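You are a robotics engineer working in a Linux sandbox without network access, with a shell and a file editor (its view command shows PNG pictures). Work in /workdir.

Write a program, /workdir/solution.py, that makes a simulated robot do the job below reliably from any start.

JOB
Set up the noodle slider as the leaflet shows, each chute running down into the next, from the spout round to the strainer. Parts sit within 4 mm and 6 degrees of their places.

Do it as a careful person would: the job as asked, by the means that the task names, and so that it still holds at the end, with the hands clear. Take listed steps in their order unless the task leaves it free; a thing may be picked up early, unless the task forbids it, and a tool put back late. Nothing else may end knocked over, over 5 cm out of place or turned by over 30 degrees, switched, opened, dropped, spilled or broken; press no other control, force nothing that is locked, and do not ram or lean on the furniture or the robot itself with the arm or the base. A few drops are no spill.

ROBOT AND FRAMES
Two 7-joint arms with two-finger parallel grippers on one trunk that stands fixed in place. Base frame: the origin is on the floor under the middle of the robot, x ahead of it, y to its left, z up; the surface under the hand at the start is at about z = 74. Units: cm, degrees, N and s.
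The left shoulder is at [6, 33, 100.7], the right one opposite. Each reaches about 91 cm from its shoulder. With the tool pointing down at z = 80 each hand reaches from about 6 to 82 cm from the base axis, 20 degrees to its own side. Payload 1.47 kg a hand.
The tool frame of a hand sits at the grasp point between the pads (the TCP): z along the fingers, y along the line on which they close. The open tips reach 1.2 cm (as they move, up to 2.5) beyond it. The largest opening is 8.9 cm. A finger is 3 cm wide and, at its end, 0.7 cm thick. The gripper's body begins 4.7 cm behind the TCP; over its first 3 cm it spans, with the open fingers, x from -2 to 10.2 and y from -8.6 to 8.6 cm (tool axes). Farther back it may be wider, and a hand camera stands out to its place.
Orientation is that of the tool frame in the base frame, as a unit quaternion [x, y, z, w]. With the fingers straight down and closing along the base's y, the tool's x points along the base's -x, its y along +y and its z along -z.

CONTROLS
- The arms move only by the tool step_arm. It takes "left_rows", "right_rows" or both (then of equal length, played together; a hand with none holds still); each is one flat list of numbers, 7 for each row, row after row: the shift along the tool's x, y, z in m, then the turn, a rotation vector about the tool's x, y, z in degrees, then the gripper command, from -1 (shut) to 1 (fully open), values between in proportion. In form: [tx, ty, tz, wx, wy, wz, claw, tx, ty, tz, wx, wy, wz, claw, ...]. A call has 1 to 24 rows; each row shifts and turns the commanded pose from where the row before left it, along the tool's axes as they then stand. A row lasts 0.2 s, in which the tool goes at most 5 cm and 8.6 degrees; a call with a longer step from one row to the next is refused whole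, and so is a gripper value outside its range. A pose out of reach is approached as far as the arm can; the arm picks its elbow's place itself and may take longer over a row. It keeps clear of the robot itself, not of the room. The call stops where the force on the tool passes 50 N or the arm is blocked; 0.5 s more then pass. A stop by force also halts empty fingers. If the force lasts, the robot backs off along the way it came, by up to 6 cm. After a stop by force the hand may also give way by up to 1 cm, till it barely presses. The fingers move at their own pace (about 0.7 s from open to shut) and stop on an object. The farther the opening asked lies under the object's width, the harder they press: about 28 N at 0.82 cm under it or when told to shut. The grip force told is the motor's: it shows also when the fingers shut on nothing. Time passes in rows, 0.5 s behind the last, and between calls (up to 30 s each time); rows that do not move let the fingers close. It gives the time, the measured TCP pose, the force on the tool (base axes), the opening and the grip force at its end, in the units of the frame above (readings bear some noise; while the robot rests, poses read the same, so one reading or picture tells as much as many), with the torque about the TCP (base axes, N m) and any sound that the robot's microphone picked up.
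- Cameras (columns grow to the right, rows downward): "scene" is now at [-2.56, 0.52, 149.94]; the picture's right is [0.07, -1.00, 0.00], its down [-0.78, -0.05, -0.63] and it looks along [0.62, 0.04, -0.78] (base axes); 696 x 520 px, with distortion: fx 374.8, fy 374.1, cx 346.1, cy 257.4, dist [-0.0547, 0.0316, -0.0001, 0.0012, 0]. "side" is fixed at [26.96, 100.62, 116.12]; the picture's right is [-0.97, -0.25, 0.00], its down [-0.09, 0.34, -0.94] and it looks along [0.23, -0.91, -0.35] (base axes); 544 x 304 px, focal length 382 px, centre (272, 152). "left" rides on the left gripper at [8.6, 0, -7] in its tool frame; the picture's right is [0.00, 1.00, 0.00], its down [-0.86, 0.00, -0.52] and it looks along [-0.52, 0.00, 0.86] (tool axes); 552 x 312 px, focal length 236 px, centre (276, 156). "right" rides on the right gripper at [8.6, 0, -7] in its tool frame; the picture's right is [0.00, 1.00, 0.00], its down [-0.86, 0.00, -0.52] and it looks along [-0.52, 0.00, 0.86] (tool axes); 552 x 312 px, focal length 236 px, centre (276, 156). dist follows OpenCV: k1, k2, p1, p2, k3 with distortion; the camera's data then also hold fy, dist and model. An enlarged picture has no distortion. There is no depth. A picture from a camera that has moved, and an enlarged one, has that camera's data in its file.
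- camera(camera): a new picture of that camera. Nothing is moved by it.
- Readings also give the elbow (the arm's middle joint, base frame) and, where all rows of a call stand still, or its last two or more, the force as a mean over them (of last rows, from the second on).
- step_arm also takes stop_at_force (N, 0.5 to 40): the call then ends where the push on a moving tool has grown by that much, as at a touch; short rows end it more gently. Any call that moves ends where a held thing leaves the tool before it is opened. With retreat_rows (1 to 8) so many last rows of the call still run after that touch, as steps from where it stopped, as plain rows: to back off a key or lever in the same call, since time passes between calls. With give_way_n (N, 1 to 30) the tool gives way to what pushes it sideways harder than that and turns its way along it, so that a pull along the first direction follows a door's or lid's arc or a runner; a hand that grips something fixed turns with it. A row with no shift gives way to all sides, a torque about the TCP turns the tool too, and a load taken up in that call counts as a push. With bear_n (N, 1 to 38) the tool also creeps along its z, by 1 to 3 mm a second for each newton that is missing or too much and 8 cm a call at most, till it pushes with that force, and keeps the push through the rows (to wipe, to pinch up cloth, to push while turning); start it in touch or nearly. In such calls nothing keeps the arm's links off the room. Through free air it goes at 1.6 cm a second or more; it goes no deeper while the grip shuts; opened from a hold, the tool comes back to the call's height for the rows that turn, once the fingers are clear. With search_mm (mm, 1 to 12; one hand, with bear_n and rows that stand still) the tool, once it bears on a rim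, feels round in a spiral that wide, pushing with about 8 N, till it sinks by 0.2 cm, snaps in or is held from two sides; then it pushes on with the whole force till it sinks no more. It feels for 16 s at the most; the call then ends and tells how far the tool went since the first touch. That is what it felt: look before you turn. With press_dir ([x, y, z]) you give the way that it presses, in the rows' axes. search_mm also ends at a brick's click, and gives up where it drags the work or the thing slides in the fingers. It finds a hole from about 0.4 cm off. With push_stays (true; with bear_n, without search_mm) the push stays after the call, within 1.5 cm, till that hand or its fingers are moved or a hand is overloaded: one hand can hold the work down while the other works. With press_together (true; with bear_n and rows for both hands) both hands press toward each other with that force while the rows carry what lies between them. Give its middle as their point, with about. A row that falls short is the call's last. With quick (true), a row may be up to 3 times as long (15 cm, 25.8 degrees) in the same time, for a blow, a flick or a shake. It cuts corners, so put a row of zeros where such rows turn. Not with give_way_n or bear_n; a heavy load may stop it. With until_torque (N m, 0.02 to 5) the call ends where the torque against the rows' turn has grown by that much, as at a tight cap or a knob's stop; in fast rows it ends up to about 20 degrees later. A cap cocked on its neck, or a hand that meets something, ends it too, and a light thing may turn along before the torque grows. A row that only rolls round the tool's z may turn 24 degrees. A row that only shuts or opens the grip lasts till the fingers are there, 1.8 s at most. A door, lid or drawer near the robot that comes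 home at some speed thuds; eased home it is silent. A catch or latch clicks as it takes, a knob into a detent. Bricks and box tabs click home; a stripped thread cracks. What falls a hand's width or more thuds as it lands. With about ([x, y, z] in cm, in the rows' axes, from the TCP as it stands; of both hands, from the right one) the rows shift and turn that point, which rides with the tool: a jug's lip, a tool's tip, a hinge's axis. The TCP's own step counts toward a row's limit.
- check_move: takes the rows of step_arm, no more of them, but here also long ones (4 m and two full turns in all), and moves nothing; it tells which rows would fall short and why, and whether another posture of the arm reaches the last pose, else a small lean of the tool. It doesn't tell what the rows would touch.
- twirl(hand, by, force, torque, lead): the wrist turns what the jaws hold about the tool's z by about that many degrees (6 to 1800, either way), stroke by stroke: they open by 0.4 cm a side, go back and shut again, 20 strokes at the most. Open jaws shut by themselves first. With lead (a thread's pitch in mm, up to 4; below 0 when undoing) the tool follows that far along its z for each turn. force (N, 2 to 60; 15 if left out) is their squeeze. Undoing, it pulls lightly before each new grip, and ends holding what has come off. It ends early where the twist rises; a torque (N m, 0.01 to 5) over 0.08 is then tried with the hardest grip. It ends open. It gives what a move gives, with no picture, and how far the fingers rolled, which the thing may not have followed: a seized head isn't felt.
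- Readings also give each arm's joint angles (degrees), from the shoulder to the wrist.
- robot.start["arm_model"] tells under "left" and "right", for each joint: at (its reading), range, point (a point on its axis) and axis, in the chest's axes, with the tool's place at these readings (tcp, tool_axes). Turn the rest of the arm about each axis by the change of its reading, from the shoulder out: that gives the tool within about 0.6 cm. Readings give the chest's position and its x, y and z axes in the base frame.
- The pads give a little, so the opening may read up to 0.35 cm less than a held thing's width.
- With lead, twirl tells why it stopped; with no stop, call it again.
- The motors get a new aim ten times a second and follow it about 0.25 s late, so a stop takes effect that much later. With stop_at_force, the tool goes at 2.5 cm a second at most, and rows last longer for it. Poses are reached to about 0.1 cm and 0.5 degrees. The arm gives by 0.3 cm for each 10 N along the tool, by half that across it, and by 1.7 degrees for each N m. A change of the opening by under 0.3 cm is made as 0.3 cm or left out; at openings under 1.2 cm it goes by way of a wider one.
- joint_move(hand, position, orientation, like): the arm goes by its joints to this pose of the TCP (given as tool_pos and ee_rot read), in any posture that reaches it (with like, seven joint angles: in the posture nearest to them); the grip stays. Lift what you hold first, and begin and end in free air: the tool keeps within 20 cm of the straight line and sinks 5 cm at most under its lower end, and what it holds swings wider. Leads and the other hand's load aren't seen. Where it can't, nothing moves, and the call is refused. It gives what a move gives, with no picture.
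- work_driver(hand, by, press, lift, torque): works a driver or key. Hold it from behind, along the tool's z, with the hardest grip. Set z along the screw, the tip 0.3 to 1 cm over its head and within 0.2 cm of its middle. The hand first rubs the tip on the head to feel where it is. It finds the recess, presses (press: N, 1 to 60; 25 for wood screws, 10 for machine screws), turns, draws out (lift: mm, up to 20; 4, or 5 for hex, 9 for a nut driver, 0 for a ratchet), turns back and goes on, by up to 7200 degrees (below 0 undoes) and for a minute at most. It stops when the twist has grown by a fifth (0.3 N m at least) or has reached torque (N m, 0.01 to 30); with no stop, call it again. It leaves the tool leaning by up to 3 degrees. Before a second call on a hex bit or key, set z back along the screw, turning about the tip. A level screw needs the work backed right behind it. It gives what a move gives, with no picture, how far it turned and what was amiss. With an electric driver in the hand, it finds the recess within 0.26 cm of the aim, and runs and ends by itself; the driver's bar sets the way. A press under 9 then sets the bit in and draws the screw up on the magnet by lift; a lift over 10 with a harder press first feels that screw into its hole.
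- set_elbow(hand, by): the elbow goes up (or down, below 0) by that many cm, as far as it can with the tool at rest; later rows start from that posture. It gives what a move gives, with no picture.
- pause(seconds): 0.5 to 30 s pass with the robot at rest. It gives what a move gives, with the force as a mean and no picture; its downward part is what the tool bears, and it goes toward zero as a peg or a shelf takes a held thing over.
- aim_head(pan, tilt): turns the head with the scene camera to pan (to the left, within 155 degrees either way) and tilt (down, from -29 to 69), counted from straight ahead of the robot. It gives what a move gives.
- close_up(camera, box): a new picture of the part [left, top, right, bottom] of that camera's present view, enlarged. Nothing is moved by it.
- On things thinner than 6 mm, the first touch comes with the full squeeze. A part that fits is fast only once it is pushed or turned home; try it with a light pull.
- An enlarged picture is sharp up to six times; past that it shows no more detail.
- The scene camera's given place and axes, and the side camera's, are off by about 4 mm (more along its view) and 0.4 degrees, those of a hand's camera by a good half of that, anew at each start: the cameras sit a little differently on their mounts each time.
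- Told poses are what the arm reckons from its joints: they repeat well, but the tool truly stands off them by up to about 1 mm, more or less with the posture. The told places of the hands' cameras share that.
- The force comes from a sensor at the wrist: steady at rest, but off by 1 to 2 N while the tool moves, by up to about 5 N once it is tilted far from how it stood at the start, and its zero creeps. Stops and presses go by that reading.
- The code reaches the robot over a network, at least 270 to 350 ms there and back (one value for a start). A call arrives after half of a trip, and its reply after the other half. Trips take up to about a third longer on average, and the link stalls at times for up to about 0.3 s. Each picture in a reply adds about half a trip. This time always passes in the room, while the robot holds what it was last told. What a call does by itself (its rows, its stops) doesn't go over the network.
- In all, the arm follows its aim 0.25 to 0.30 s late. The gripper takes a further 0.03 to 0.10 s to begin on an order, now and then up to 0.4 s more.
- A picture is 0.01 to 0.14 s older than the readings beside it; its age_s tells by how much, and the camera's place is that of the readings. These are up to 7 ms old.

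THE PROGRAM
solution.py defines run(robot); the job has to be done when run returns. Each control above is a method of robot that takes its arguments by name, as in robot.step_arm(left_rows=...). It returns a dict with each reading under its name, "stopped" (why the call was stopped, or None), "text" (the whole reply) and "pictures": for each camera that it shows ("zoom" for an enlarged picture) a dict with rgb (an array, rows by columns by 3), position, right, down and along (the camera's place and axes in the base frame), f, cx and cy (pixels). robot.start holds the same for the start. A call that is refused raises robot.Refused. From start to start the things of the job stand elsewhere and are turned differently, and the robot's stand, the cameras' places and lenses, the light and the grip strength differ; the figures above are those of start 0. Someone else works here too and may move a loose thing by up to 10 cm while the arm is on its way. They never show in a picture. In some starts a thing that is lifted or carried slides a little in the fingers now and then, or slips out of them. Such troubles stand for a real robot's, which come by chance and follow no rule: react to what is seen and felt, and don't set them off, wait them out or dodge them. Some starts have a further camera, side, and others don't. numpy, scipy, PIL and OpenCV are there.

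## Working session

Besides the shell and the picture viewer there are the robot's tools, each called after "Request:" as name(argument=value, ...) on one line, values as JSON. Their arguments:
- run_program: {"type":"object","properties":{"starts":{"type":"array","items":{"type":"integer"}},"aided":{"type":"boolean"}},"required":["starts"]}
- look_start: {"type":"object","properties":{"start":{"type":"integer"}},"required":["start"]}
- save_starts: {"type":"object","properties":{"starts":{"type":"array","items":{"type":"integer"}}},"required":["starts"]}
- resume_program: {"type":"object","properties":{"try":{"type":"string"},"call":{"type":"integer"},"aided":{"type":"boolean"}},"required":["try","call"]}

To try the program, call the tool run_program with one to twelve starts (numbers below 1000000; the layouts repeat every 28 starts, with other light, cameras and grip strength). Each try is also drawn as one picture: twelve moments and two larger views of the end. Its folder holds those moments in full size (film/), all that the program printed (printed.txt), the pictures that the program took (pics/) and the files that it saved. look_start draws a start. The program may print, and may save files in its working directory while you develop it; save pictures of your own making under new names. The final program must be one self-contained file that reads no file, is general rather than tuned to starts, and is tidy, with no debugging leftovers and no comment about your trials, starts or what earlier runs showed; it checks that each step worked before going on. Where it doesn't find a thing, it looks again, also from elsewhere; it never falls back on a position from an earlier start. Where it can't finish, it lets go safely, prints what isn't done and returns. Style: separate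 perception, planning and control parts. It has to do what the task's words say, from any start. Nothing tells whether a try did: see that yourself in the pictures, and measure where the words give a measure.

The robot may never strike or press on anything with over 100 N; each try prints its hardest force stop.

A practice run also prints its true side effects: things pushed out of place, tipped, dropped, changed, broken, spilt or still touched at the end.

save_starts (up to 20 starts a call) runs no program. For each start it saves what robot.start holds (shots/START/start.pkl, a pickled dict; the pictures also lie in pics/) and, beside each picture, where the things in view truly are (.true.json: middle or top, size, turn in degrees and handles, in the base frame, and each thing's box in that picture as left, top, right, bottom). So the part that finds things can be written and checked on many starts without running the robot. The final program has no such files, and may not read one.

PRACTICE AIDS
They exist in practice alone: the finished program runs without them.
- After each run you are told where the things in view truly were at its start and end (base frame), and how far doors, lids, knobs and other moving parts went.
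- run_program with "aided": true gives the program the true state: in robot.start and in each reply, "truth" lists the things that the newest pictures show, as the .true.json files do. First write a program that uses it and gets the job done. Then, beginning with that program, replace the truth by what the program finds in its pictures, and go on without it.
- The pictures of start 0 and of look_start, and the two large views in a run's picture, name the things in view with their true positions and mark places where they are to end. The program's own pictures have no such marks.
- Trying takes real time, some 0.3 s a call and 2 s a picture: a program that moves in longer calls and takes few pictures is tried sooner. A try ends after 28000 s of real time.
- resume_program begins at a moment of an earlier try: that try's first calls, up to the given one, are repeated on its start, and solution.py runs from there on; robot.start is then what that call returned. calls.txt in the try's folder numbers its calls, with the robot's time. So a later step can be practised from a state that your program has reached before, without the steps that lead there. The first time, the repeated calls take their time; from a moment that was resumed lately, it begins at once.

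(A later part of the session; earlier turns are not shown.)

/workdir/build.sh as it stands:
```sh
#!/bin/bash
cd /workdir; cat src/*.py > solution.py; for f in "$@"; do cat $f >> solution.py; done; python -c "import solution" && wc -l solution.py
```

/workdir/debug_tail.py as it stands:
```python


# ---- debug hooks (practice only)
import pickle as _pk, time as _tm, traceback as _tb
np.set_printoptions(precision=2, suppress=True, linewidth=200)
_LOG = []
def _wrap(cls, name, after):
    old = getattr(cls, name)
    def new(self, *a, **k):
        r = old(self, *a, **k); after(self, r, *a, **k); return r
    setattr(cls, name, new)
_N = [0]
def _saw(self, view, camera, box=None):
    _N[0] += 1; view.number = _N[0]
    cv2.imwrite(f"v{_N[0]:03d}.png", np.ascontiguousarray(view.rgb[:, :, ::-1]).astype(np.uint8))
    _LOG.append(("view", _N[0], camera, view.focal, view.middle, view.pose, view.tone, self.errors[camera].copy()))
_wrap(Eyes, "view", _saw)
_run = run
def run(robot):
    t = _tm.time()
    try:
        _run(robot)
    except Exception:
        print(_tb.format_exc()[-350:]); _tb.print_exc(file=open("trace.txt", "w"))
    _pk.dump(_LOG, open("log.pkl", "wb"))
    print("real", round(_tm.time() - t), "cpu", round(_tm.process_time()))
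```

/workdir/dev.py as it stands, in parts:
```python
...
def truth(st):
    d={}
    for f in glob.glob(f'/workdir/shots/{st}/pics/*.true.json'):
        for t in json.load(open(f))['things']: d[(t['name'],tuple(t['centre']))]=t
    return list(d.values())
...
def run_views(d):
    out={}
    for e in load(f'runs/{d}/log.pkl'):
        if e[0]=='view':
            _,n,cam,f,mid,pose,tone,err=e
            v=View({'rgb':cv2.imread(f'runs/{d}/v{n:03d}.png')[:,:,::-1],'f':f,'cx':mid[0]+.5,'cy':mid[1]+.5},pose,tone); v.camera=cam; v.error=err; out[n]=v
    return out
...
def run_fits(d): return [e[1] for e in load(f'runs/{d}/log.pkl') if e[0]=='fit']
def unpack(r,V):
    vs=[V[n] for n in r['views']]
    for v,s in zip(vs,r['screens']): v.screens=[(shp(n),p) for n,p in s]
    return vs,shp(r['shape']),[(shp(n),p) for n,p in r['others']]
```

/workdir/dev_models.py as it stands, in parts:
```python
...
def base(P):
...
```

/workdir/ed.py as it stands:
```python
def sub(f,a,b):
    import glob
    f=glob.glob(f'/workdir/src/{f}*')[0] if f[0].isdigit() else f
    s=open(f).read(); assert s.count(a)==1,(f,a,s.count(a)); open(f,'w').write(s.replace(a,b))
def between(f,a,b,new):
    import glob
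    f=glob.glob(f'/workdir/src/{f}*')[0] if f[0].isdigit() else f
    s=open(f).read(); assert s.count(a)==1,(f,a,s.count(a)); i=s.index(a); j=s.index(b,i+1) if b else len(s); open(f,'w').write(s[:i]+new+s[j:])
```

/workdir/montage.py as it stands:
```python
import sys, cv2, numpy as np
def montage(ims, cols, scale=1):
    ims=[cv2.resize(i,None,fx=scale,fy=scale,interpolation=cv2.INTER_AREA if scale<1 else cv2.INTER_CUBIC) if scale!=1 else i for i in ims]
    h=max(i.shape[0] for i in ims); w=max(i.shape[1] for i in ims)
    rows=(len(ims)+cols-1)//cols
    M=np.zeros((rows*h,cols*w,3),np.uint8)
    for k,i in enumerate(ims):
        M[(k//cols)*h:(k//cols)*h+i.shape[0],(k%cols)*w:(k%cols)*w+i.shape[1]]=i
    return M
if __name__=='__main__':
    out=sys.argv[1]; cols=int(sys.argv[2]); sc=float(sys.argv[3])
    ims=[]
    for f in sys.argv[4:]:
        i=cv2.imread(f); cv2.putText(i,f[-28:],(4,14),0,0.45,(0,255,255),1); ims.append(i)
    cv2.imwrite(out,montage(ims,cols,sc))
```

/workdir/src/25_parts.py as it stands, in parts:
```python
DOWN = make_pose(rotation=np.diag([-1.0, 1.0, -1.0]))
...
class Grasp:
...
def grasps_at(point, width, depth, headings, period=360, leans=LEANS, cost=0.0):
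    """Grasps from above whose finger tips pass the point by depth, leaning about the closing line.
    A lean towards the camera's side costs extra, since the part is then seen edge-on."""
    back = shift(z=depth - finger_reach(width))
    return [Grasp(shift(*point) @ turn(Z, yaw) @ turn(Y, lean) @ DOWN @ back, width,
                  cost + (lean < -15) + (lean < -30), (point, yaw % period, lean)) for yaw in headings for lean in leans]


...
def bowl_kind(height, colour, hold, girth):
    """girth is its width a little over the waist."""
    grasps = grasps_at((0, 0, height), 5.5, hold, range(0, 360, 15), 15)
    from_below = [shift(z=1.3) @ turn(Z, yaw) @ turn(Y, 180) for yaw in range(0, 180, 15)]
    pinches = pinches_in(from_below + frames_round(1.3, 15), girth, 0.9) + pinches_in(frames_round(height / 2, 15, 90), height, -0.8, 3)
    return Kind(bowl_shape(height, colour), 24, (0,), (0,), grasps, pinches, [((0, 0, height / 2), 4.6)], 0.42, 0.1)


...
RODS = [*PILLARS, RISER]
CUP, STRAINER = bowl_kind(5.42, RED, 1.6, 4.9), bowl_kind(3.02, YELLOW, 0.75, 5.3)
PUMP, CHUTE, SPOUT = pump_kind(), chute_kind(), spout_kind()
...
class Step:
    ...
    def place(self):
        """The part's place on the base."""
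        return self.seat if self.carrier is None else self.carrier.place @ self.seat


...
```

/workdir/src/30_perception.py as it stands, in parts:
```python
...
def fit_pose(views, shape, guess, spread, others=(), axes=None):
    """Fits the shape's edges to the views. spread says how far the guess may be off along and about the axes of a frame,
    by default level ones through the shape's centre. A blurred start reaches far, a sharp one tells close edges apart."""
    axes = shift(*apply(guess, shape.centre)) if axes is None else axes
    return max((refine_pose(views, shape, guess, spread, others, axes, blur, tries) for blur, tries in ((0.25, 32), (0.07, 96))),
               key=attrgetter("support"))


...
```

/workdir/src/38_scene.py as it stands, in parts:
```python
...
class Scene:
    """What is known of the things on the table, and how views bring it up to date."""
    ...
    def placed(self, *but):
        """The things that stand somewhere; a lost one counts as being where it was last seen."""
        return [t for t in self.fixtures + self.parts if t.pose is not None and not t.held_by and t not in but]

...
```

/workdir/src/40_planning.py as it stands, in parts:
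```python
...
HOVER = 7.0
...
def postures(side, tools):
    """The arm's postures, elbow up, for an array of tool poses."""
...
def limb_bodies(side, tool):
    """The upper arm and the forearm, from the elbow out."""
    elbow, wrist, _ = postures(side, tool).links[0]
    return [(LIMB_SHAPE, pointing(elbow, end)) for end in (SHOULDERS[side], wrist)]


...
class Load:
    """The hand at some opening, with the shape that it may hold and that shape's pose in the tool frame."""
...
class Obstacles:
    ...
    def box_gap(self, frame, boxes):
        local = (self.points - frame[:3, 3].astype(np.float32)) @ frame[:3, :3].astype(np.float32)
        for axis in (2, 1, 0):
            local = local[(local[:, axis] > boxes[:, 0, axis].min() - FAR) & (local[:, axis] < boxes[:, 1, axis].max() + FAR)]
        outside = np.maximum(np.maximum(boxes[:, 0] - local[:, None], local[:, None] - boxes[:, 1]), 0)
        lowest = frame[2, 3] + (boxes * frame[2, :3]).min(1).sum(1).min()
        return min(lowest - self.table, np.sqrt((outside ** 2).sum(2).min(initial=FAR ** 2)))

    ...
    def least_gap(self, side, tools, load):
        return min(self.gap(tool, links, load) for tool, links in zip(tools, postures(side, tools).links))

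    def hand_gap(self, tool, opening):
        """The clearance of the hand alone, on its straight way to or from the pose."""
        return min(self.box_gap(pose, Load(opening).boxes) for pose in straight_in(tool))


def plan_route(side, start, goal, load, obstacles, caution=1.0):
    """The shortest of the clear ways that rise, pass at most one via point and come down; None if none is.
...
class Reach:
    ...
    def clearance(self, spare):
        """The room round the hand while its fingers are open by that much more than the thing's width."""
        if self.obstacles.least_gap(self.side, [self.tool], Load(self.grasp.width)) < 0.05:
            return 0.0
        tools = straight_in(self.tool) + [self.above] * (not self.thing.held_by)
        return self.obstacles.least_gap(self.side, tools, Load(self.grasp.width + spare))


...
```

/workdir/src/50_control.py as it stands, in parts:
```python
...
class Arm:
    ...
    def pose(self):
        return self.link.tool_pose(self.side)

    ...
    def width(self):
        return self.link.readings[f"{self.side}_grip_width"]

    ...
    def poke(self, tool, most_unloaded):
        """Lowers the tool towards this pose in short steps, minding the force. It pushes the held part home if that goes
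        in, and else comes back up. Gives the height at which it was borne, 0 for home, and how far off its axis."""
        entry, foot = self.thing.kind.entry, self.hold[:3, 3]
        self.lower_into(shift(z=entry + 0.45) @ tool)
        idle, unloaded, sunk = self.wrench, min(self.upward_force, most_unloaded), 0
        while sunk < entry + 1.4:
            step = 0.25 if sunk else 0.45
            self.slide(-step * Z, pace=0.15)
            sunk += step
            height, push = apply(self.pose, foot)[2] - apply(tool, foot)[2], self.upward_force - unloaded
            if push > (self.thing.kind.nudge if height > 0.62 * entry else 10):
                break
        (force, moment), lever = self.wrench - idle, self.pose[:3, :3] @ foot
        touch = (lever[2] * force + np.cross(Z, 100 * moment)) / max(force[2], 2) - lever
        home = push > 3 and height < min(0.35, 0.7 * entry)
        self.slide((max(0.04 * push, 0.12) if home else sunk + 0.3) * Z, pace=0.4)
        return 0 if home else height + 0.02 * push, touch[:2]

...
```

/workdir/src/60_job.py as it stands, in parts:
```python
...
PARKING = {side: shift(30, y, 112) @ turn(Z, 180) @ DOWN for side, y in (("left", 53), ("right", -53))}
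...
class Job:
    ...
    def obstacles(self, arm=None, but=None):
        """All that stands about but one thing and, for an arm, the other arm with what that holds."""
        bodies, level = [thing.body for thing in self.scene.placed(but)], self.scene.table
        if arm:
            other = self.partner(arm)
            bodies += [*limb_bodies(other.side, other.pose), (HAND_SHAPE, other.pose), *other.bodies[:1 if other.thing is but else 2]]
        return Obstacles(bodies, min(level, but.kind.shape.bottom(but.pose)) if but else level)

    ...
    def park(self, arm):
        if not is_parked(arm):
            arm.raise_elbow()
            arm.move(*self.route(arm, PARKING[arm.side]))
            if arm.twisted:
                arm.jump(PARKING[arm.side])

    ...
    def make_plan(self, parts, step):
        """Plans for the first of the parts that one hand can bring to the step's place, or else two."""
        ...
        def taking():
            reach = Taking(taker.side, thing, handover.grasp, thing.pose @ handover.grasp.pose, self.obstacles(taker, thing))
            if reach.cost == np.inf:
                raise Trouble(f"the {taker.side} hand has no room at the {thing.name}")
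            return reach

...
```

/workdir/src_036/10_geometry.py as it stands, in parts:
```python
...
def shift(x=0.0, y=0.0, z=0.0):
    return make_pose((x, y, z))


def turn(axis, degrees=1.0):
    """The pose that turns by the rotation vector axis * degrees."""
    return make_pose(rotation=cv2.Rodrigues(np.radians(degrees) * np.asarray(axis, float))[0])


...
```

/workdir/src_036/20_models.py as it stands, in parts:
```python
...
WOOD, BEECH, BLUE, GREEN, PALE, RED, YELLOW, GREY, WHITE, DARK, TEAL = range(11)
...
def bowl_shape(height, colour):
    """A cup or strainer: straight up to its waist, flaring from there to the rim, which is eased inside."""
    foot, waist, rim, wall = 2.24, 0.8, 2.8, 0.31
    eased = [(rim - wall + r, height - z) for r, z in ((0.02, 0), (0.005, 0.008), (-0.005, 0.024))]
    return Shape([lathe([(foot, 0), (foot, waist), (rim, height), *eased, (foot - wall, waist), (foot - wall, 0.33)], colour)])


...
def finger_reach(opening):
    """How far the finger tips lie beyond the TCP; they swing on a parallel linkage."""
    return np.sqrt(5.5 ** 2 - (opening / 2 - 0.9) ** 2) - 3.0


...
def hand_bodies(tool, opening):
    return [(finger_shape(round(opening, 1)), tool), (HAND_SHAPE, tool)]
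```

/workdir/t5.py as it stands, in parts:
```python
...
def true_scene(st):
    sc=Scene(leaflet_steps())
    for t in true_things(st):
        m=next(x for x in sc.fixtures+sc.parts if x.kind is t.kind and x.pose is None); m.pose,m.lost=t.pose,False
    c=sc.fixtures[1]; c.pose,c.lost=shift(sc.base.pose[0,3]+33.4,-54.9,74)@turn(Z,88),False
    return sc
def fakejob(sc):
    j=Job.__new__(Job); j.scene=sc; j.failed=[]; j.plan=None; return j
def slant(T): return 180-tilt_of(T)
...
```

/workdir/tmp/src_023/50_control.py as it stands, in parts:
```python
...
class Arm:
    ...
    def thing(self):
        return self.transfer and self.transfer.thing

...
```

```bash
cd /workdir && cp -r src src_037 && cat > tmp/edit_f.py <<'EOF'
from ed import *
sub('50','''            if push > (self.thing.kind.nudge if height > 0.62 * entry else 10):
                break''','''            entered = height < 0.62 * entry
            if push > (10 if entered else self.thing.kind.nudge):
                break''')
sub('50','''home = push > 3 and height < min(0.35, 0.7 * entry)''','''home = entered and push > 3 and height < 0.35''')
sub('40','''        """The room round the hand while its fingers are open by that much more than the thing's width."""
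        if self.obstacles.least_gap(self.side, [self.tool], Load(self.grasp.width)) < 0.05:
            return 0.0
''','''        """The room round the hand while its fingers are open by that much more than the thing's width;
        none if they brush against something as they shut."""
        if any(self.obstacles.box_gap(self.tool, Load(self.grasp.width + rest).boxes) < 0.05 for rest in np.arange(0, spare, 0.4)):
            return 0.0
''')
sub('25','''    """girth is its width a little over the waist."""
    grasps = grasps_at((0, 0, height), 5.5, hold, range(0, 360, 15), 15)
''','''    """It is held across its rim or, where there is no room for that, by its wall; girth is its width a little over the waist."""
    wall = shift(0, 2.45, height) @ turn(X, -np.degrees(0.56 / (height - 0.8))) @ DOWN @ shift(z=1.2 - finger_reach(0.8))
    grasps = grasps_at((0, 0, height), 5.5, hold, range(0, 360, 15), 15)
    grasps += [Grasp(turn(Z, yaw) @ wall @ turn(Z, flip), 0.8, 4, ("wall", flip)) for yaw in range(0, 360, 15) for flip in (0, 180)]
''')
EOF
./py tmp/edit_f.py && cat > tmp/w1.py <<'EOF'
from t5 import *
for K in (CUP,STRAINER):
    g=K.grasps[-1]; own=Obstacles([(K.shape,np.eye(4))])
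    print([round(float(own.hand_gap(g.pose,g.width+s)),2) for s in (0,.4,1,1.6,2.4)], g.pose[:3,3], g.pose[:3,2])
for st in (1,0,4,12):
  for tilt in ((-3.7,-1.6,0),(3,3,0),(0,4,0),(4,0,0)):
    sc=true_scene(st); job=fakejob(sc)
    cup=next(p for p in sc.parts if p.kind is CUP); cup.pose,cup.step=sc.base.pose@sc.steps[0].place,sc.steps[0]
    s=next(p for p in sc.parts if p.kind is STRAINER); s.pose=sc.base.pose@sc.steps[1].place@shift(z=.36)@turn(tilt); s.astray=True
    t=time.time()
    try:
        pl=job.make_plan([s],sc.steps[1]); print(st,pl.taking.side,pl.setting.side,pl.taking.grasp.width,pl.taking.room,round(pl.cost,1),round(slant(pl.taking.tool)),round(time.time()-t,1))
    except Trouble as e: print(st,e)
EOF
./py tmp/w1.py
```

```text
[0.0, 0.09, 0.29, 0.45, 0.67] [0.67 2.52 6.69] [-0.03 -0.12 -0.99]
[0.0, 0.05, 0.26, 0.45, 0.65] [0.72 2.67 4.26] [-0.06 -0.24 -0.97]
1 right right 5.5 (np.float64(0.23569402694702113), 7.9) 5.0 10 2.6
1 right right 0.8 (np.float64(1.2404497497485216), 3.2) 6.5 12 1.7
1 right right 0.8 (np.float64(1.389204550332368), 3.2) 6.3 10 1.9
1 left left 5.5 (np.float64(0.20395130918695337), 7.1) 6.4 21 2.2
0 right right 5.5 (np.float64(0.23569355010986293), 7.9) 4.9 10 2.2
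0 right right 0.8 (np.float64(1.2404497348178158), 3.2) 6.5 12 1.6
0 right right 0.8 (np.float64(1.3892047010815909), 3.2) 6.3 10 1.8
0 left left 5.5 (np.float64(0.20395154760553247), 7.1) 6.5 21 2.0
4 right right 5.5 (np.float64(0.23569450378417933), 7.9) 4.9 10 2.2
4 right right 0.8 (np.float64(1.2404495887918874), 3.2) 6.5 12 1.7
4 right right 0.8 (np.float64(1.3892043995831698), 3.2) 6.3 10 1.9
4 left left 5.5 (np.float64(0.20395154760553247), 7.1) 6.5 21 2.0
12 right right 5.5 (np.float64(0.23569402694702113), 7.9) 5.0 10 2.2
12 right right 0.8 (np.float64(1.2404497497485216), 3.2) 6.5 12 1.7
12 right right 0.8 (np.float64(1.389204550332368), 3.2) 6.3 10 1.8
12 left left 5.5 (np.float64(0.20395130918695337), 7.1) 6.5 21 2.2
```

```bash
cd /workdir && cat > tmp/x_wall.py <<'EOF'

for _k in (CUP, STRAINER):
    _k.grasps[:] = [g for g in _k.grasps if g.width < 1]
_undone = Scene.undone
Scene.undone = lambda self: [s for s in _undone(self) if s in self.steps[:2]]
EOF
./build.sh debug_tail.py dbg_a.py tmp/x_wall.py
```

```text
2356 solution.py
```

Request:
run_program(starts=[29,34,3,40])

```text
start 29: the program ran to its end; ended at 289 s after 145 calls; force stops 0; side effects: none; picture: runs/038_start29/film.png
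truly, at the start (base frame, cm): shortest pillar middle [70.6, 27.0, 76.8], turned 72.0 degrees; noodle chute middle [26.0, -36.0, 76.4], turned 91.0 degrees; short pillar middle [54.0, 27.0, 79.7], turned -93.0 degrees; noodle chute middle [36.5, -41.3, 76.4], turned -93.0 degrees; tall pillar middle [53.0, 10.9, 82.0], turned -93.0 degrees; noodle chute middle [49.9, -41.4, 76.4], turned -83.0 degrees; tallest pillar middle [53.7, 21.7, 84.2], turned -93.0 degrees; noodle chute middle [66.5, -36.1, 76.4], turned 105.0 degrees; water pump middle [49.3, 42.0, 76.0], turned 174.0 degrees; noodle strainer middle [43.4, 19.3, 75.6], turned -64.0 degrees; dipping cup middle [28.8, -8.1, 76.8], turned 40.0 degrees; riser pipe middle [54.3, 32.4, 85.0], turned -93.0 degrees; water spout middle [34.9, 22.3, 76.1], turned 106.0 degrees; slider base middle [45.3, -10.0, 76.6], turned -90.0 degrees; pillar holder middle [53.7, 21.7, 75.0], turned -93.0 degrees; slider leaflet middle [71.4, -0.1, 87.3], turned -92.0 degrees
truly, at the end (base frame, cm): shortest pillar middle [70.6, 27.0, 76.8], turned 72.0 degrees; noodle chute middle [26.0, -36.0, 76.4], turned 91.0 degrees; short pillar middle [54.0, 27.0, 79.7], turned -93.0 degrees; noodle chute middle [36.5, -41.3, 76.4], turned -93.0 degrees; tall pillar middle [53.0, 10.9, 82.0], turned -93.0 degrees; noodle chute middle [49.9, -41.4, 76.4], turned -83.0 degrees; tallest pillar middle [53.7, 21.7, 84.2], turned -93.0 degrees; noodle chute middle [66.5, -36.1, 76.4], turned 105.0 degrees; water pump middle [49.3, 42.0, 76.0], turned 174.0 degrees; noodle strainer middle [39.0, -6.9, 77.6], turned -108.0 degrees; dipping cup middle [51.1, 0.6, 78.8], turned 42.0 degrees; riser pipe middle [54.3, 32.4, 85.0], turned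 -93.0 degrees; water spout middle [34.9, 22.3, 76.1], turned 106.0 degrees
The noodle slider is set up.
real 492 cpu 28

start 34: the program ran to its end; ended at 379 s after 185 calls; force stops 0; side effects: none; picture: runs/038_start34/film.png
truly, at the start (base frame, cm): shortest pillar middle [36.0, 47.0, 76.8], turned -120.0 degrees; noodle chute middle [29.1, -35.4, 76.4], turned -77.0 degrees; short pillar middle [57.2, 40.6, 79.7], turned -88.0 degrees; noodle chute middle [49.1, -27.5, 76.4], turned -129.0 degrees; tall pillar middle [57.7, 24.4, 82.0], turned -88.0 degrees; noodle chute middle [62.2, -4.2, 76.4], turned -92.0 degrees; tallest pillar middle [57.4, 35.2, 84.2], turned -88.0 degrees; noodle chute middle [60.2, -29.9, 76.4], turned -96.0 degrees; water pump middle [60.9, 10.6, 76.0], turned -4.0 degrees; noodle strainer middle [28.8, 32.0, 75.6], turned 79.0 degrees; dipping cup middle [29.7, 20.7, 76.8], turned -74.0 degrees; riser pipe middle [57.1, 46.0, 85.0], turned -88.0 degrees; water spout middle [27.5, 3.0, 76.1], turned 34.0 degrees; slider base middle [45.3, 0.0, 76.6], turned -90.0 degrees; pillar holder middle [57.4, 35.2, 75.0], turned -88.0 degrees; slider leaflet middle [77.4, 1.0, 87.3], turned -88.0 degrees
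truly, at the end (base frame, cm): shortest pillar middle [36.0, 47.0, 76.8], turned -120.0 degrees; noodle chute middle [29.1, -35.4, 76.4], turned -77.0 degrees; short pillar middle [57.2, 40.6, 79.7], turned -88.0 degrees; noodle chute middle [49.1, -27.5, 76.4], turned -129.0 degrees; tall pillar middle [57.7, 24.4, 82.0], turned -88.0 degrees; noodle chute middle [62.2, -4.2, 76.4], turned -92.0 degrees; tallest pillar middle [57.4, 35.2, 84.2], turned -88.0 degrees; noodle chute middle [60.2, -29.9, 76.4], turned -96.0 degrees; water pump middle [60.9, 10.6, 76.0], turned -4.0 degrees; noodle strainer middle [39.0, 3.1, 77.6], turned -57.0 degrees; dipping cup middle [51.0, 10.7, 78.8], turned -75.0 degrees; riser pipe middle [57.1, 46.0, 85.0], turned -88.0 degrees; water spout middle [27.5, 3.0, 76.1], turned 34.0 degrees
At the strainer: the right hand has no clear way.
At the strainer: the right hand has no clear way.
The noodle slider is set up.
real 624 cpu 30

start 3: the program ran to its end; ended at 290 s after 143 calls; force stops 0; side effects: none; picture: runs/038_start3/film.png
truly, at the start (base frame, cm): shortest pillar middle [27.1, 18.4, 76.8], turned -3.0 degrees; noodle chute middle [28.2, -12.1, 76.4], turned 108.0 degrees; short pillar middle [57.5, 34.3, 79.7], turned -102.0 degrees; noodle chute middle [38.1, -31.2, 76.4], turned -99.0 degrees; tall pillar middle [54.0, 18.4, 82.0], turned -102.0 degrees; noodle chute middle [54.1, -30.6, 76.4], turned 69.0 degrees; tallest pillar middle [56.4, 29.0, 84.2], turned -102.0 degrees; noodle chute middle [60.4, -2.7, 76.4], turned -88.0 degrees; water pump middle [44.2, 30.9, 76.0], turned 113.0 degrees; noodle strainer middle [26.5, 10.8, 75.6], turned -152.0 degrees; dipping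 cup middle [34.4, 32.0, 76.8], turned 171.0 degrees; riser pipe middle [58.7, 39.5, 85.0], turned -102.0 degrees; water spout middle [39.2, 45.0, 76.1], turned -25.0 degrees; slider base middle [45.3, -5.0, 76.6], turned -90.0 degrees; slider leaflet middle [78.8, -0.5, 87.3], turned -91.0 degrees; pillar holder middle [56.4, 29.0, 75.0], turned -102.0 degrees
truly, at the end (base frame, cm): shortest pillar middle [27.1, 18.4, 76.8], turned -3.0 degrees; noodle chute middle [28.2, -12.1, 76.4], turned 108.0 degrees; short pillar middle [57.5, 34.3, 79.7], turned -102.0 degrees; noodle chute middle [38.1, -31.2, 76.4], turned -99.0 degrees; tall pillar middle [54.0, 18.4, 82.0], turned -102.0 degrees; noodle chute middle [54.1, -30.6, 76.4], turned 69.0 degrees; tallest pillar middle [56.4, 29.0, 84.2], turned -102.0 degrees; noodle chute middle [60.4, -2.7, 76.4], turned -88.0 degrees; water pump middle [44.2, 30.9, 76.0], turned 113.0 degrees; noodle strainer middle [39.0, -1.9, 77.6], turned -164.0 degrees; dipping cup middle [51.0, 5.6, 78.8], turned 174.0 degrees; riser pipe middle [58.7, 39.5, 85.0], turned -102.0 degrees; water spout middle [39.2, 45.0, 76.1], turned -25.0 degrees
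The noodle slider is set up.
real 491 cpu 26

start 40: the program ran to its end; ended at 249 s after 124 calls; force stops 0; side effects: none; picture: runs/038_start40/film.png
truly, at the start (base frame, cm): shortest pillar middle [41.8, 33.8, 76.8], turned -140.0 degrees; noodle chute middle [37.4, -15.5, 76.4], turned -77.0 degrees; short pillar middle [61.1, 25.8, 79.7], turned -97.0 degrees; noodle chute middle [39.4, -46.4, 76.4], turned -67.0 degrees; tall pillar middle [59.2, 9.7, 82.0], turned -97.0 degrees; noodle chute middle [56.0, -41.3, 76.4], turned -70.0 degrees; tallest pillar middle [60.5, 20.4, 84.2], turned -97.0 degrees; noodle chute middle [68.6, -36.0, 76.4], turned -93.0 degrees; water pump middle [35.4, 0.5, 76.0], turned 154.0 degrees; noodle strainer middle [49.5, 11.4, 75.6], turned 77.0 degrees; dipping cup middle [71.6, 26.8, 76.8], turned -167.0 degrees; riser pipe middle [61.7, 31.1, 85.0], turned -97.0 degrees; water spout middle [60.8, 46.8, 76.1], turned 7.0 degrees; slider base middle [55.3, -10.0, 76.6], turned -90.0 degrees; slider leaflet middle [83.8, -1.3, 87.3], turned -90.0 degrees
truly, at the end (base frame, cm): shortest pillar middle [41.8, 33.8, 76.8], turned -140.0 degrees; noodle chute middle [37.4, -15.5, 76.4], turned -77.0 degrees; short pillar middle [61.1, 25.8, 79.7], turned -97.0 degrees; noodle chute middle [39.4, -46.4, 76.4], turned -67.0 degrees; tall pillar middle [59.2, 9.7, 82.0], turned -97.0 degrees; noodle chute middle [56.0, -41.3, 76.4], turned -70.0 degrees; tallest pillar middle [60.5, 20.4, 84.2], turned -97.0 degrees; noodle chute middle [68.6, -36.0, 76.4], turned -93.0 degrees; water pump middle [35.4, 0.5, 76.0], turned 154.0 degrees; noodle strainer middle [49.0, -6.9, 77.6], turned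 58.0 degrees; dipping cup middle [61.0, 0.6, 78.8], turned -164.0 degrees; riser pipe middle [61.7, 31.1, 85.0], turned -97.0 degrees; water spout middle [60.8, 46.8, 76.1], turned 7.0 degrees
The noodle slider is set up.
real 419 cpu 26
```

```bash
cd /workdir && for s in 29 34 3 40; do echo "--- $s"; grep -E "==|plan|opening|hold v|poke|SITS|!!|MOVED" runs/038_start$s/detail.txt | cut -c1-170; done
```

```text
--- 29
== dipping cup call 50 t 109.8
   plan left cost 2.1 gap 1.80 w 0.80 slant 7 set by left J [ 51   7  17 124 -12  50  13] model J7 11 elbow off 1
   opening 0.00 -> 0.88 F [-0.5, -0.2, 0.2] call 61
   hold v [27] q 0.73 f 0.63 s 0.23 c 0.73 d[-0.07 -0.08  0.07] r[ 0.3 -0.3  0.6]
   hold v [28] q 0.51 f 0.42 s 0.18 c 0.51 d[ 0.01 -0.02  0.01] r[-0.1 -0.1  0.8]
   poke True 0.00 aim [0. 0.] touch [ 1.22 -2.02] <1.5 [ 0.02  0.   -0.03] a0.2 -0.2 0.1 0.1 2.8 7.8 10.8 4.4
   hold v [29] q 0.54 f 0.48 s 0.19 c 0.54 d[-0.02  0.05 -0.01] r[0.3 0.1 0.6]
   opening 2.48 -> 2.48 F [-0.2, 0.0, 0.3] call 77
   SITS True [0.03 0.07 0.03] [0.6 0.  0. ]
== strainer call 87 t 182.9
   plan right cost 2.9 gap 1.36 w 0.80 slant 14 set by right J [ 51  42  17  78 -28  65  18] model J7 12 elbow off 3
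   opening 0.00 -> 0.88 F [-0.2, 0.2, -0.3] call 99
   hold v [39] q 0.91 f 0.84 s 0.44 c 0.91 d[-0.01  0.1  -0.05] r[ 0.3 -0.3 -0. ]
   hold v [40] q 0.54 f 0.34 s 0.23 c 0.54 d[-0. -0. -0.] r[-0.   0.1 -0.4]
   poke True 0.00 aim [0. 0.] touch [0.59 0.58] <1.2 [ 0.   -0.03 -0.06] a0.3 -0.2 -0.2 2.7 5.2 7.9 12.1 2.0
   hold v [41] q 0.46 f 0.21 s 0.17 c 0.40 d[ 0.08 -0.1   0.19] r[-3.5 -1.2 -0. ]
   hold v [42] q 0.46 f 0.19 s 0.20 c 0.38 d[-0.05  0.04 -0.12] r[ 1.9  0.5 -0.5]
   poke False 0.39 aim [0. 0.] touch [ 0.95 -2.07] <1.3 [ 0.03  0.03 -0.01] a0.1 -0.2 -0.3 3.4 -0.3
   poke True 0.00 aim [-0.03  0.03] touch [ 0.15 -0.17] <1.3 [-0.01  0.01  0.01] a0.2 -0.6 0.2 2.0 5.7 8.1 11.8 3.0
   hold v [43] q 0.46 f 0.20 s 0.16 c 0.40 d[ 0.05 -0.09  0.15] r[-3.  -0.7 -0.3]
   opening 2.48 -> 2.48 F [0.3, 0.2, -0.1] call 135
   SITS True [0.04 0.06 0.15] [ 0.1 -0.1  0.9]
--- 34
== dipping cup call 44 t 104.2
   plan right cost 2.2 gap 1.80 w 0.80 slant 7 set by right J [68 32  4 88 -9 63 29] model J7 28 elbow off 1
   opening 0.00 -> 0.9 F [-0.1, -0.1, 0.0] call 55
   hold v [23] q 0.79 f 0.66 s 0.25 c 0.79 d[-0.05 -0.01 -0.05] r[-1.3 -0.2 -0.4]
   hold v [24] q 0.55 f 0.45 s 0.18 c 0.55 d[0.   0.02 0.01] r[ 0.1 -0.   0.1]
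   poke False 0.39 aim [0. 0.] touch [2.69 2.26] <1.3 [ 0.03 -0.07 -0.  ] a0.2 0.1 -0.3 1.4 5.0 -0.1
   hold v [25] q 0.49 f 0.41 s 0.17 c 0.49 d[-0.01 -0.01 -0.  ] r[ 0.   0.1 -0.1]
   poke True 0.00 aim [-0.03 -0.03] touch [-0.37  1.5 ] <1.1 [-0.03 -0.02  0.01] a0.1 -0.3 -0.2 -0.1 -0.2 3.2 7.9 10.8 4.9
   hold v [26] q 0.59 f 0.50 s 0.19 c 0.59 d[-0.03 -0.04 -0.01] r[-0.3  0.2 -0.3]
   opening 2.43 -> 2.5 F [-0.1, 0.0, 0.1] call 85
   SITS True [0.01 0.04 0.04] [ 0.1  0.3 -0.1]
== strainer call 95 t 198.1
   !! call 100 the right hand has no clear way
== strainer call 108 t 224.8
   !! call 113 the right hand has no clear way
== strainer call 121 t 250.0
   plan right cost 2.8 gap 1.41 w 0.80 slant 15 set by right J [ 57  38  24  90 -33  48 -28] model J7 -38 elbow off 5
   opening 0.00 -> 0.9 F [-0.4, 0.0, -0.4] call 133
   hold v [48] q 0.88 f 0.81 s 0.43 c 0.88 d[-0.19  0.03 -0.02] r[ 0.  -0.5  0.2]
   hold v [49] q 0.64 f 0.39 s 0.22 c 0.59 d[0.02 0.   0.03] r[-0.2  0.  -0.3]
   poke False 0.76 aim [0. 0.] touch [-1.13  1.82] <2.2 [-0.03  0.    0.04] a0.2 0.7 4.6 0.7
   hold v [50] q 0.50 f 0.25 s 0.20 c 0.44 d[0.02 0.   0.03] r[-0.2  0.   0.1]
   poke False 0.84 aim [ 0.03 -0.03] touch [-0.17  2.71] <2.2 [-0.    0.02  0.05] a0.5 0.5 6.8 0.6
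   poke False 0.84 aim [-0.05 -0.05] touch [-0.2  2. ] <2.2 [-0.01  0.02 -0.01] a0.2 0.6 7.1 0.7
   poke False 0.77 aim [ 0.05 -0.08] touch [1.1 0.5] <2.2 [ 0.03 -0.02  0.06] a0.2 0.6 5.4 0.8
   poke True 0.00 aim [-0.03 -0.1 ] touch [0.31 2.1 ] <2.2 [-0.01  0.   -0.  ] a0.2 1.0 1.0 1.0 3.9 9.7 13.9 3.9
   hold v [51] q 0.47 f 0.33 s 0.15 c 0.40 d[ 0.01 -0.03  0.07] r[-1.   0.2  0.3]
   opening 2.50 -> 2.5 F [-0.1, 0.3, 1.0] call 175
   SITS True [0.04 0.   0.15] [-0.1  0.1  0.7]
--- 3
== dipping cup call 45 t 105.5
   plan right cost 2.2 gap 1.80 w 0.80 slant 7 set by right J [ 62  42  10  74 -11  59 -60] model J7 -64 elbow off 2
   opening 0.00 -> 0.85 F [0.2, 0.4, 0.4] call 58
   hold v [23] q 0.83 f 0.69 s 0.26 c 0.83 d[-0.04 -0.14 -0.04] r[ 0.2 -0.7 -0.8]
   hold v [24] q 0.64 f 0.51 s 0.21 c 0.64 d[-0.02 -0.01  0.  ] r[-0.1  0.1 -0.2]
   poke True 0.00 aim [0. 0.] touch [-0.16 -1.  ] <1.8 [-0.01 -0.03 -0.04] a0.3 0.0 0.2 -0.1 1.5 5.9 8.8 13.6 5.3
   hold v [25] q 0.64 f 0.47 s 0.21 c 0.64 d[ 0.05 -0.04 -0.01] r[-0.4 -0.4 -0.5]
   opening 2.45 -> 2.44 F [-0.3, 0.6, 0.6] call 77
   SITS True [0.06 0.04 0.07] [ 0.  -0.4  0.5]
== strainer call 87 t 187.2
   plan right cost 2.8 gap 1.46 w 0.80 slant 15 set by right J [ 60  24  15 104 -18  64  55] model J7 50 elbow off 2
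   opening 0.00 -> 0.85 F [0.2, 0.8, 0.5] call 99
   hold v [35] q 0.90 f 0.81 s 0.43 c 0.90 d[ 0.07  0.11 -0.02] r[-0.6 -0.7  0.4]
   hold v [36] q 0.63 f 0.41 s 0.22 c 0.63 d[0.01 0.   0.01] r[-0.2 -0.2 -0.2]
   poke False 0.51 aim [0. 0.] touch [-2.43  1.05] <1.5 [ 0.04  0.01 -0.06] a0.3 0.2 0.2 3.1 8.8 0.2
   hold v [37] q 0.50 f 0.25 s 0.19 c 0.49 d[0.02 0.   0.02] r[-0.2 -0.2 -0.2]
   poke False 0.41 aim [ 0.03 -0.03] touch [-2.61  2.64] <1.6 [-0.    0.   -0.03] a0.1 0.6 0.6 4.3 0.0
   poke False 0.88 aim [0.05 0.03] touch [-1.99  2.43] <1.6 [-0.04 -0.03 -0.03] a0.1 0.2 6.6 0.0
   poke True 0.00 aim [-0.03 -0.08] touch [-1.14  2.03] <1.6 [-0.02 -0.02  0.04] a0.1 0.1 0.2 1.4 2.4 6.9 13.4 3.1
   hold v [38] q 0.53 f 0.27 s 0.18 c 0.52 d[0.03 0.01 0.05] r[-0.3 -0.2 -0. ]
   opening 2.41 -> 2.44 F [0.5, 0.2, 0.6] call 133
   SITS True [0.04 0.02 0.19] [ 0.1 -0.1  0.6]
--- 40
== dipping cup call 44 t 99.4
   plan left cost 2.2 gap 1.80 w 0.80 slant 7 set by left J [ 12  34  -3  86  -4  56 -33] model J7 -32 elbow off 1
   opening 0.00 -> 0.84 F [0.3, -0.1, 0.3] call 56
   hold v [23] q 0.83 f 0.71 s 0.27 c 0.83 d[0.01 0.01 0.1 ] r[ 0.5 -0.1 -0.4]
   hold v [24] q 0.57 f 0.47 s 0.19 c 0.57 d[-0.   -0.01  0.02] r[-0.   0.1 -0.5]
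   poke True 0.00 aim [0. 0.] touch [-1.61 -2.55] <1.4 [0.02 0.   0.01] a0.3 -0.6 -0.5 -0.1 3.5 6.4 11.1 3.6
   hold v [25] q 0.59 f 0.45 s 0.18 c 0.59 d[-0.02  0.04 -0.  ] r[ 0.2  0.2 -0.2]
   opening 2.44 -> 2.43 F [0.4, 0.1, 0.2] call 75
   SITS True [-0.01  0.04  0.02] [ 0.2  0.1 -0.3]
== strainer call 85 t 179.4
   plan right cost 2.8 gap 1.44 w 0.80 slant 14 set by right J [ 44  44  15  73 -25  72  33] model J7 28 elbow off 3
   opening 0.00 -> 0.87 F [-1.1, 0.3, 0.4] call 97
   hold v [35] q 0.73 f 0.61 s 0.32 c 0.73 d[-0.04 -0.04  0.06] r[-0.6 -1.1 -0.1]
   hold v [36] q 0.48 f 0.32 s 0.18 c 0.48 d[-0.03 -0.08 -0.14] r[-0.1 -0.6 -1.1]
   poke True 0.00 aim [0. 0.] touch [-0.12  2.79] <1.7 [ 0.01  0.02 -0.1 ] a0.2 0.1 0.0 0.1 0.8 4.6 9.9 13.2 3.9
   hold v [37] q 0.38 f 0.16 s 0.14 c 0.31 d[0.08 0.12 0.22] r[-0.4  0.3  0.3]
   opening 2.47 -> 2.47 F [-0.9, 0.5, 0.3] call 114
   SITS True [0.06 0.08 0.2 ] [ 0.1 -0.1  0.4]
```

```bash
cd /workdir && cat > tmp/w2.py <<'EOF'
from dev import *
for t in truth(1):
    if t['name'] in('noodle strainer','dipping cup','water pump'): print({k:v for k,v in t.items() if k!='box'})
import re
rows={}
for d in sorted(glob.glob('runs/03[678]_start*')):
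    try: F=run_fits(d[5:])
    except Exception: continue
    for r in F:
        if r['stage']=='measure' and r.get('credit',0)>.6 and r['shape'] in('cup','strainer','pump','chute','spout'):
            z=r['pose'][2,3]
            if abs(z-74)<.5: rows.setdefault((r['shape'],'table'),[]).append(z-74)
            if abs(z-76)<.5: rows.setdefault((r['shape'],'seat'),[]).append(z-76)
for k,v in sorted(rows.items()): print(k,len(v),np.round([np.median(v),np.std(v),min(v),max(v)],2))
EOF
./py tmp/w2.py
```

```text
{'name': 'water pump', 'centre': [49.3, 42.0, 76.0], 'size': [4.4, 4.4, 4.0], 'yaw': 174.0, 'tilt': 0, 'foot_top_z': [74.0, 78.0]}
{'name': 'noodle strainer', 'centre': [43.4, 19.3, 75.6], 'size': [5.6, 5.3, 3.2], 'yaw': -64.0, 'tilt': 0, 'foot_top_z': [74.0, 77.2]}
{'name': 'dipping cup', 'centre': [28.8, -8.1, 76.8], 'size': [5.6, 5.3, 5.5], 'yaw': 40.0, 'tilt': 0, 'foot_top_z': [74.0, 79.5]}
('chute', 'table') 162 [ 0.04  0.09 -0.33  0.26]
('cup', 'seat') 23 [ 0.06  0.09 -0.15  0.26]
('cup', 'table') 48 [ 0.08  0.09 -0.1   0.26]
('pump', 'seat') 24 [-0.11  0.11 -0.28  0.12]
('pump', 'table') 41 [-0.14  0.09 -0.31  0.07]
('spout', 'table') 38 [-0.21  0.09 -0.34  0.15]
('strainer', 'seat') 13 [ 0.22  0.15 -0.07  0.44]
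('strainer', 'table') 50 [ 0.08  0.13 -0.22  0.35]
```

```bash
cd /workdir && cat > tmp/w3.py <<'EOF'
from dev import *
import sys
cases=[]
for d in sorted(glob.glob('runs/03[78]_start*')):
    d=d[5:]; F=[r for r in run_fits(d) if r['shape']=='strainer' and r['stage'] in('measure','measure_hold') and r.get('credit',0)>.3]
    V=run_views(d)
    for r in F:
        vs,S,o=unpack(r,V); import copy
        cases.append((r,[copy.copy(v) for v in vs],o))
print(len(cases))
for h in (3.02,3.1,3.18):
    S=bowl_shape(h,YELLOW); rows={}
    for r,vs,o in cases:
        for v in vs: v.screens=[(S if s.colours[0]==YELLOW else s,p) for s,p in v.screens]
        f=fit_pose(vs,S,r['pose']@shift(z=3.02-h),r['spread'],o,r['axes']); z=f.pose[2,3]
        key=r['stage']+('_table' if abs(z-74)<.5 else '_seat' if abs(z-76)<.5 else '_air')
        rows.setdefault(key,[]).append((z-(74 if z<75 else 76) if 'air' not in key else z-r['pose'][2,3],f.support,f.quality))
    for k,v in sorted(rows.items()): print(h,k,len(v),np.median(v,0).round(3),np.mean(v,0).round(3),flush=True)
EOF
./py tmp/w3.py
```

```text
85
3.02 measure_hold_air 31 [0.   0.25 0.63] [0.01 0.29 0.67]
3.02 measure_hold_seat 14 [0.21 0.16 0.49] [0.19 0.17 0.47]
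3.02 measure_seat 14 [0.21 0.19 0.6 ] [0.18 0.21 0.63]
3.02 measure_table 26 [0.11 0.45 0.98] [0.08 0.46 0.97]
3.1 measure_hold_air 30 [-0.12  0.23  0.57] [-0.11  0.28  0.64]
3.1 measure_hold_seat 15 [0.12 0.16 0.51] [0.11 0.19 0.5 ]
3.1 measure_seat 14 [0.09 0.19 0.59] [0.07 0.21 0.62]
3.1 measure_table 26 [0.02 0.44 0.98] [-0.01  0.44  0.96]
3.18 measure_hold_air 29 [-0.22  0.22  0.53] [-0.22  0.26  0.62]
3.18 measure_hold_seat 16 [0.01 0.15 0.5 ] [0.05 0.19 0.5 ]
3.18 measure_seat 14 [-0.01  0.18  0.58] [-0.05  0.2   0.59]
3.18 measure_table 26 [-0.08  0.42  0.89] [-0.1   0.42  0.91]
```

```bash
cd /workdir && cat > tmp/edit_g.py <<'EOF'
from ed import *
sub('25','bowl_kind(3.02, YELLOW, 0.75, 5.3)','bowl_kind(3.1, YELLOW, 0.75, 5.3)')
sub('25','''    wall = shift(0, 2.45, height) @ turn(X, -np.degrees(0.56 / (height - 0.8))) @ DOWN @ shift(z=1.2 - finger_reach(0.8))''',
'''    wall = shift(0, 2.42, height) @ turn(X, -np.degrees(0.56 / (height - 0.8))) @ DOWN @ shift(z=1.2 - finger_reach(0.85))''')
sub('25','''0.8, 4, ("wall", flip))''','''0.85, 2.4, ("wall", flip))''')
EOF
./py tmp/edit_g.py; cat > tmp/w4.py <<'EOF'
from t5 import *
sc=true_scene(6); job=fakejob(sc)
cup=next(p for p in sc.parts if p.kind is CUP); cup.pose,cup.step=sc.base.pose@sc.steps[0].place,sc.steps[0]
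s=next(p for p in sc.parts if p.kind is STRAINER); s.pose=shift(25,40.8,74)
for k in range(4):
    pl=job.make_plan([s],sc.steps[1]); tk=pl.taking; job.plan=None
    o='left' if tk.side=='right' else 'right'; park=Obstacles(limb_bodies(o,PARKING[o])+hand_bodies(PARKING[o],8))
    hov=tk.tool@shift(z=-HOVER)
    ob=Obstacles([t.body for t in sc.placed()]+limb_bodies(o,PARKING[o])+hand_bodies(PARKING[o],8),74)
    print(tk.side,tk.grasp.width,round(pl.cost,2),round(slant(tk.tool)),'gap to parked',park.least_gap(tk.side,[hov],Load(7.9)),'strain',postures(tk.side,hov).strain,
      [plan_route(tk.side,shift(z=4)@pl.setting.above,hov,Load(7.9),ob,c) is not None for c in (1,.3)])
    job.failed+=[tk,pl.setting]
EOF
./py tmp/w4.py; ./py tmp/w1.py
```

```text
right 5.5 3.72 24 gap to parked -1.3906181989094168 strain [0.13] [False, False]
right 5.5 3.82 24 gap to parked 3.0 strain [0.15] [True, True]
right 5.5 4.14 24 gap to parked -4.275893752877205 strain [0.] [False, False]
left 5.5 4.24 12 gap to parked 3.0 strain [0.47] [True, True]
[0.0, 0.1, 0.32, 0.47, 0.68] [0.67 2.49 6.69] [-0.03 -0.12 -0.99]
[0.0, 0.08, 0.31, 0.46, 0.63] [0.71 2.64 4.34] [-0.06 -0.23 -0.97]
1 right right 5.5 (np.float64(0.23810701337302845), 7.9) 5.0 10 3.8
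1 right right 0.85 (np.float64(1.3216711255060685), 3.25) 4.7 11 2.3
1 right right 0.85 (np.float64(1.4730961467925947), 3.25) 4.4 10 2.4
1 right right 0.85 (np.float64(1.0629147692822252), 3.25) 5.1 15 2.8
0 right right 5.5 (np.float64(0.23810701337302845), 7.9) 4.9 10 3.1
0 right right 0.85 (np.float64(1.3216712774583579), 3.25) 4.7 11 2.1
0 right right 0.85 (np.float64(1.4730962895231818), 3.25) 4.4 10 2.3
0 right right 0.85 (np.float64(1.0629149393522506), 3.25) 5.1 15 2.4
4 right right 5.5 (np.float64(0.23810701337302845), 7.9) 4.9 10 3.3
4 right right 0.85 (np.float64(1.3216709735538046), 3.25) 4.7 11 2.1
4 right right 0.85 (np.float64(1.4730960040620324), 3.25) 4.4 10 2.3
4 right right 0.85 (np.float64(1.06291527949238), 3.25) 5.1 15 2.5
12 right right 5.5 (np.float64(0.23810701337302845), 7.9) 5.0 10 3.2
12 right right 0.85 (np.float64(1.3216711255060685), 3.25) 4.7 11 2.1
12 right right 0.85 (np.float64(1.4730961467925947), 3.25) 4.4 10 2.3
12 right right 0.85 (np.float64(1.0629147692822252), 3.25) 5.1 15 2.6
```

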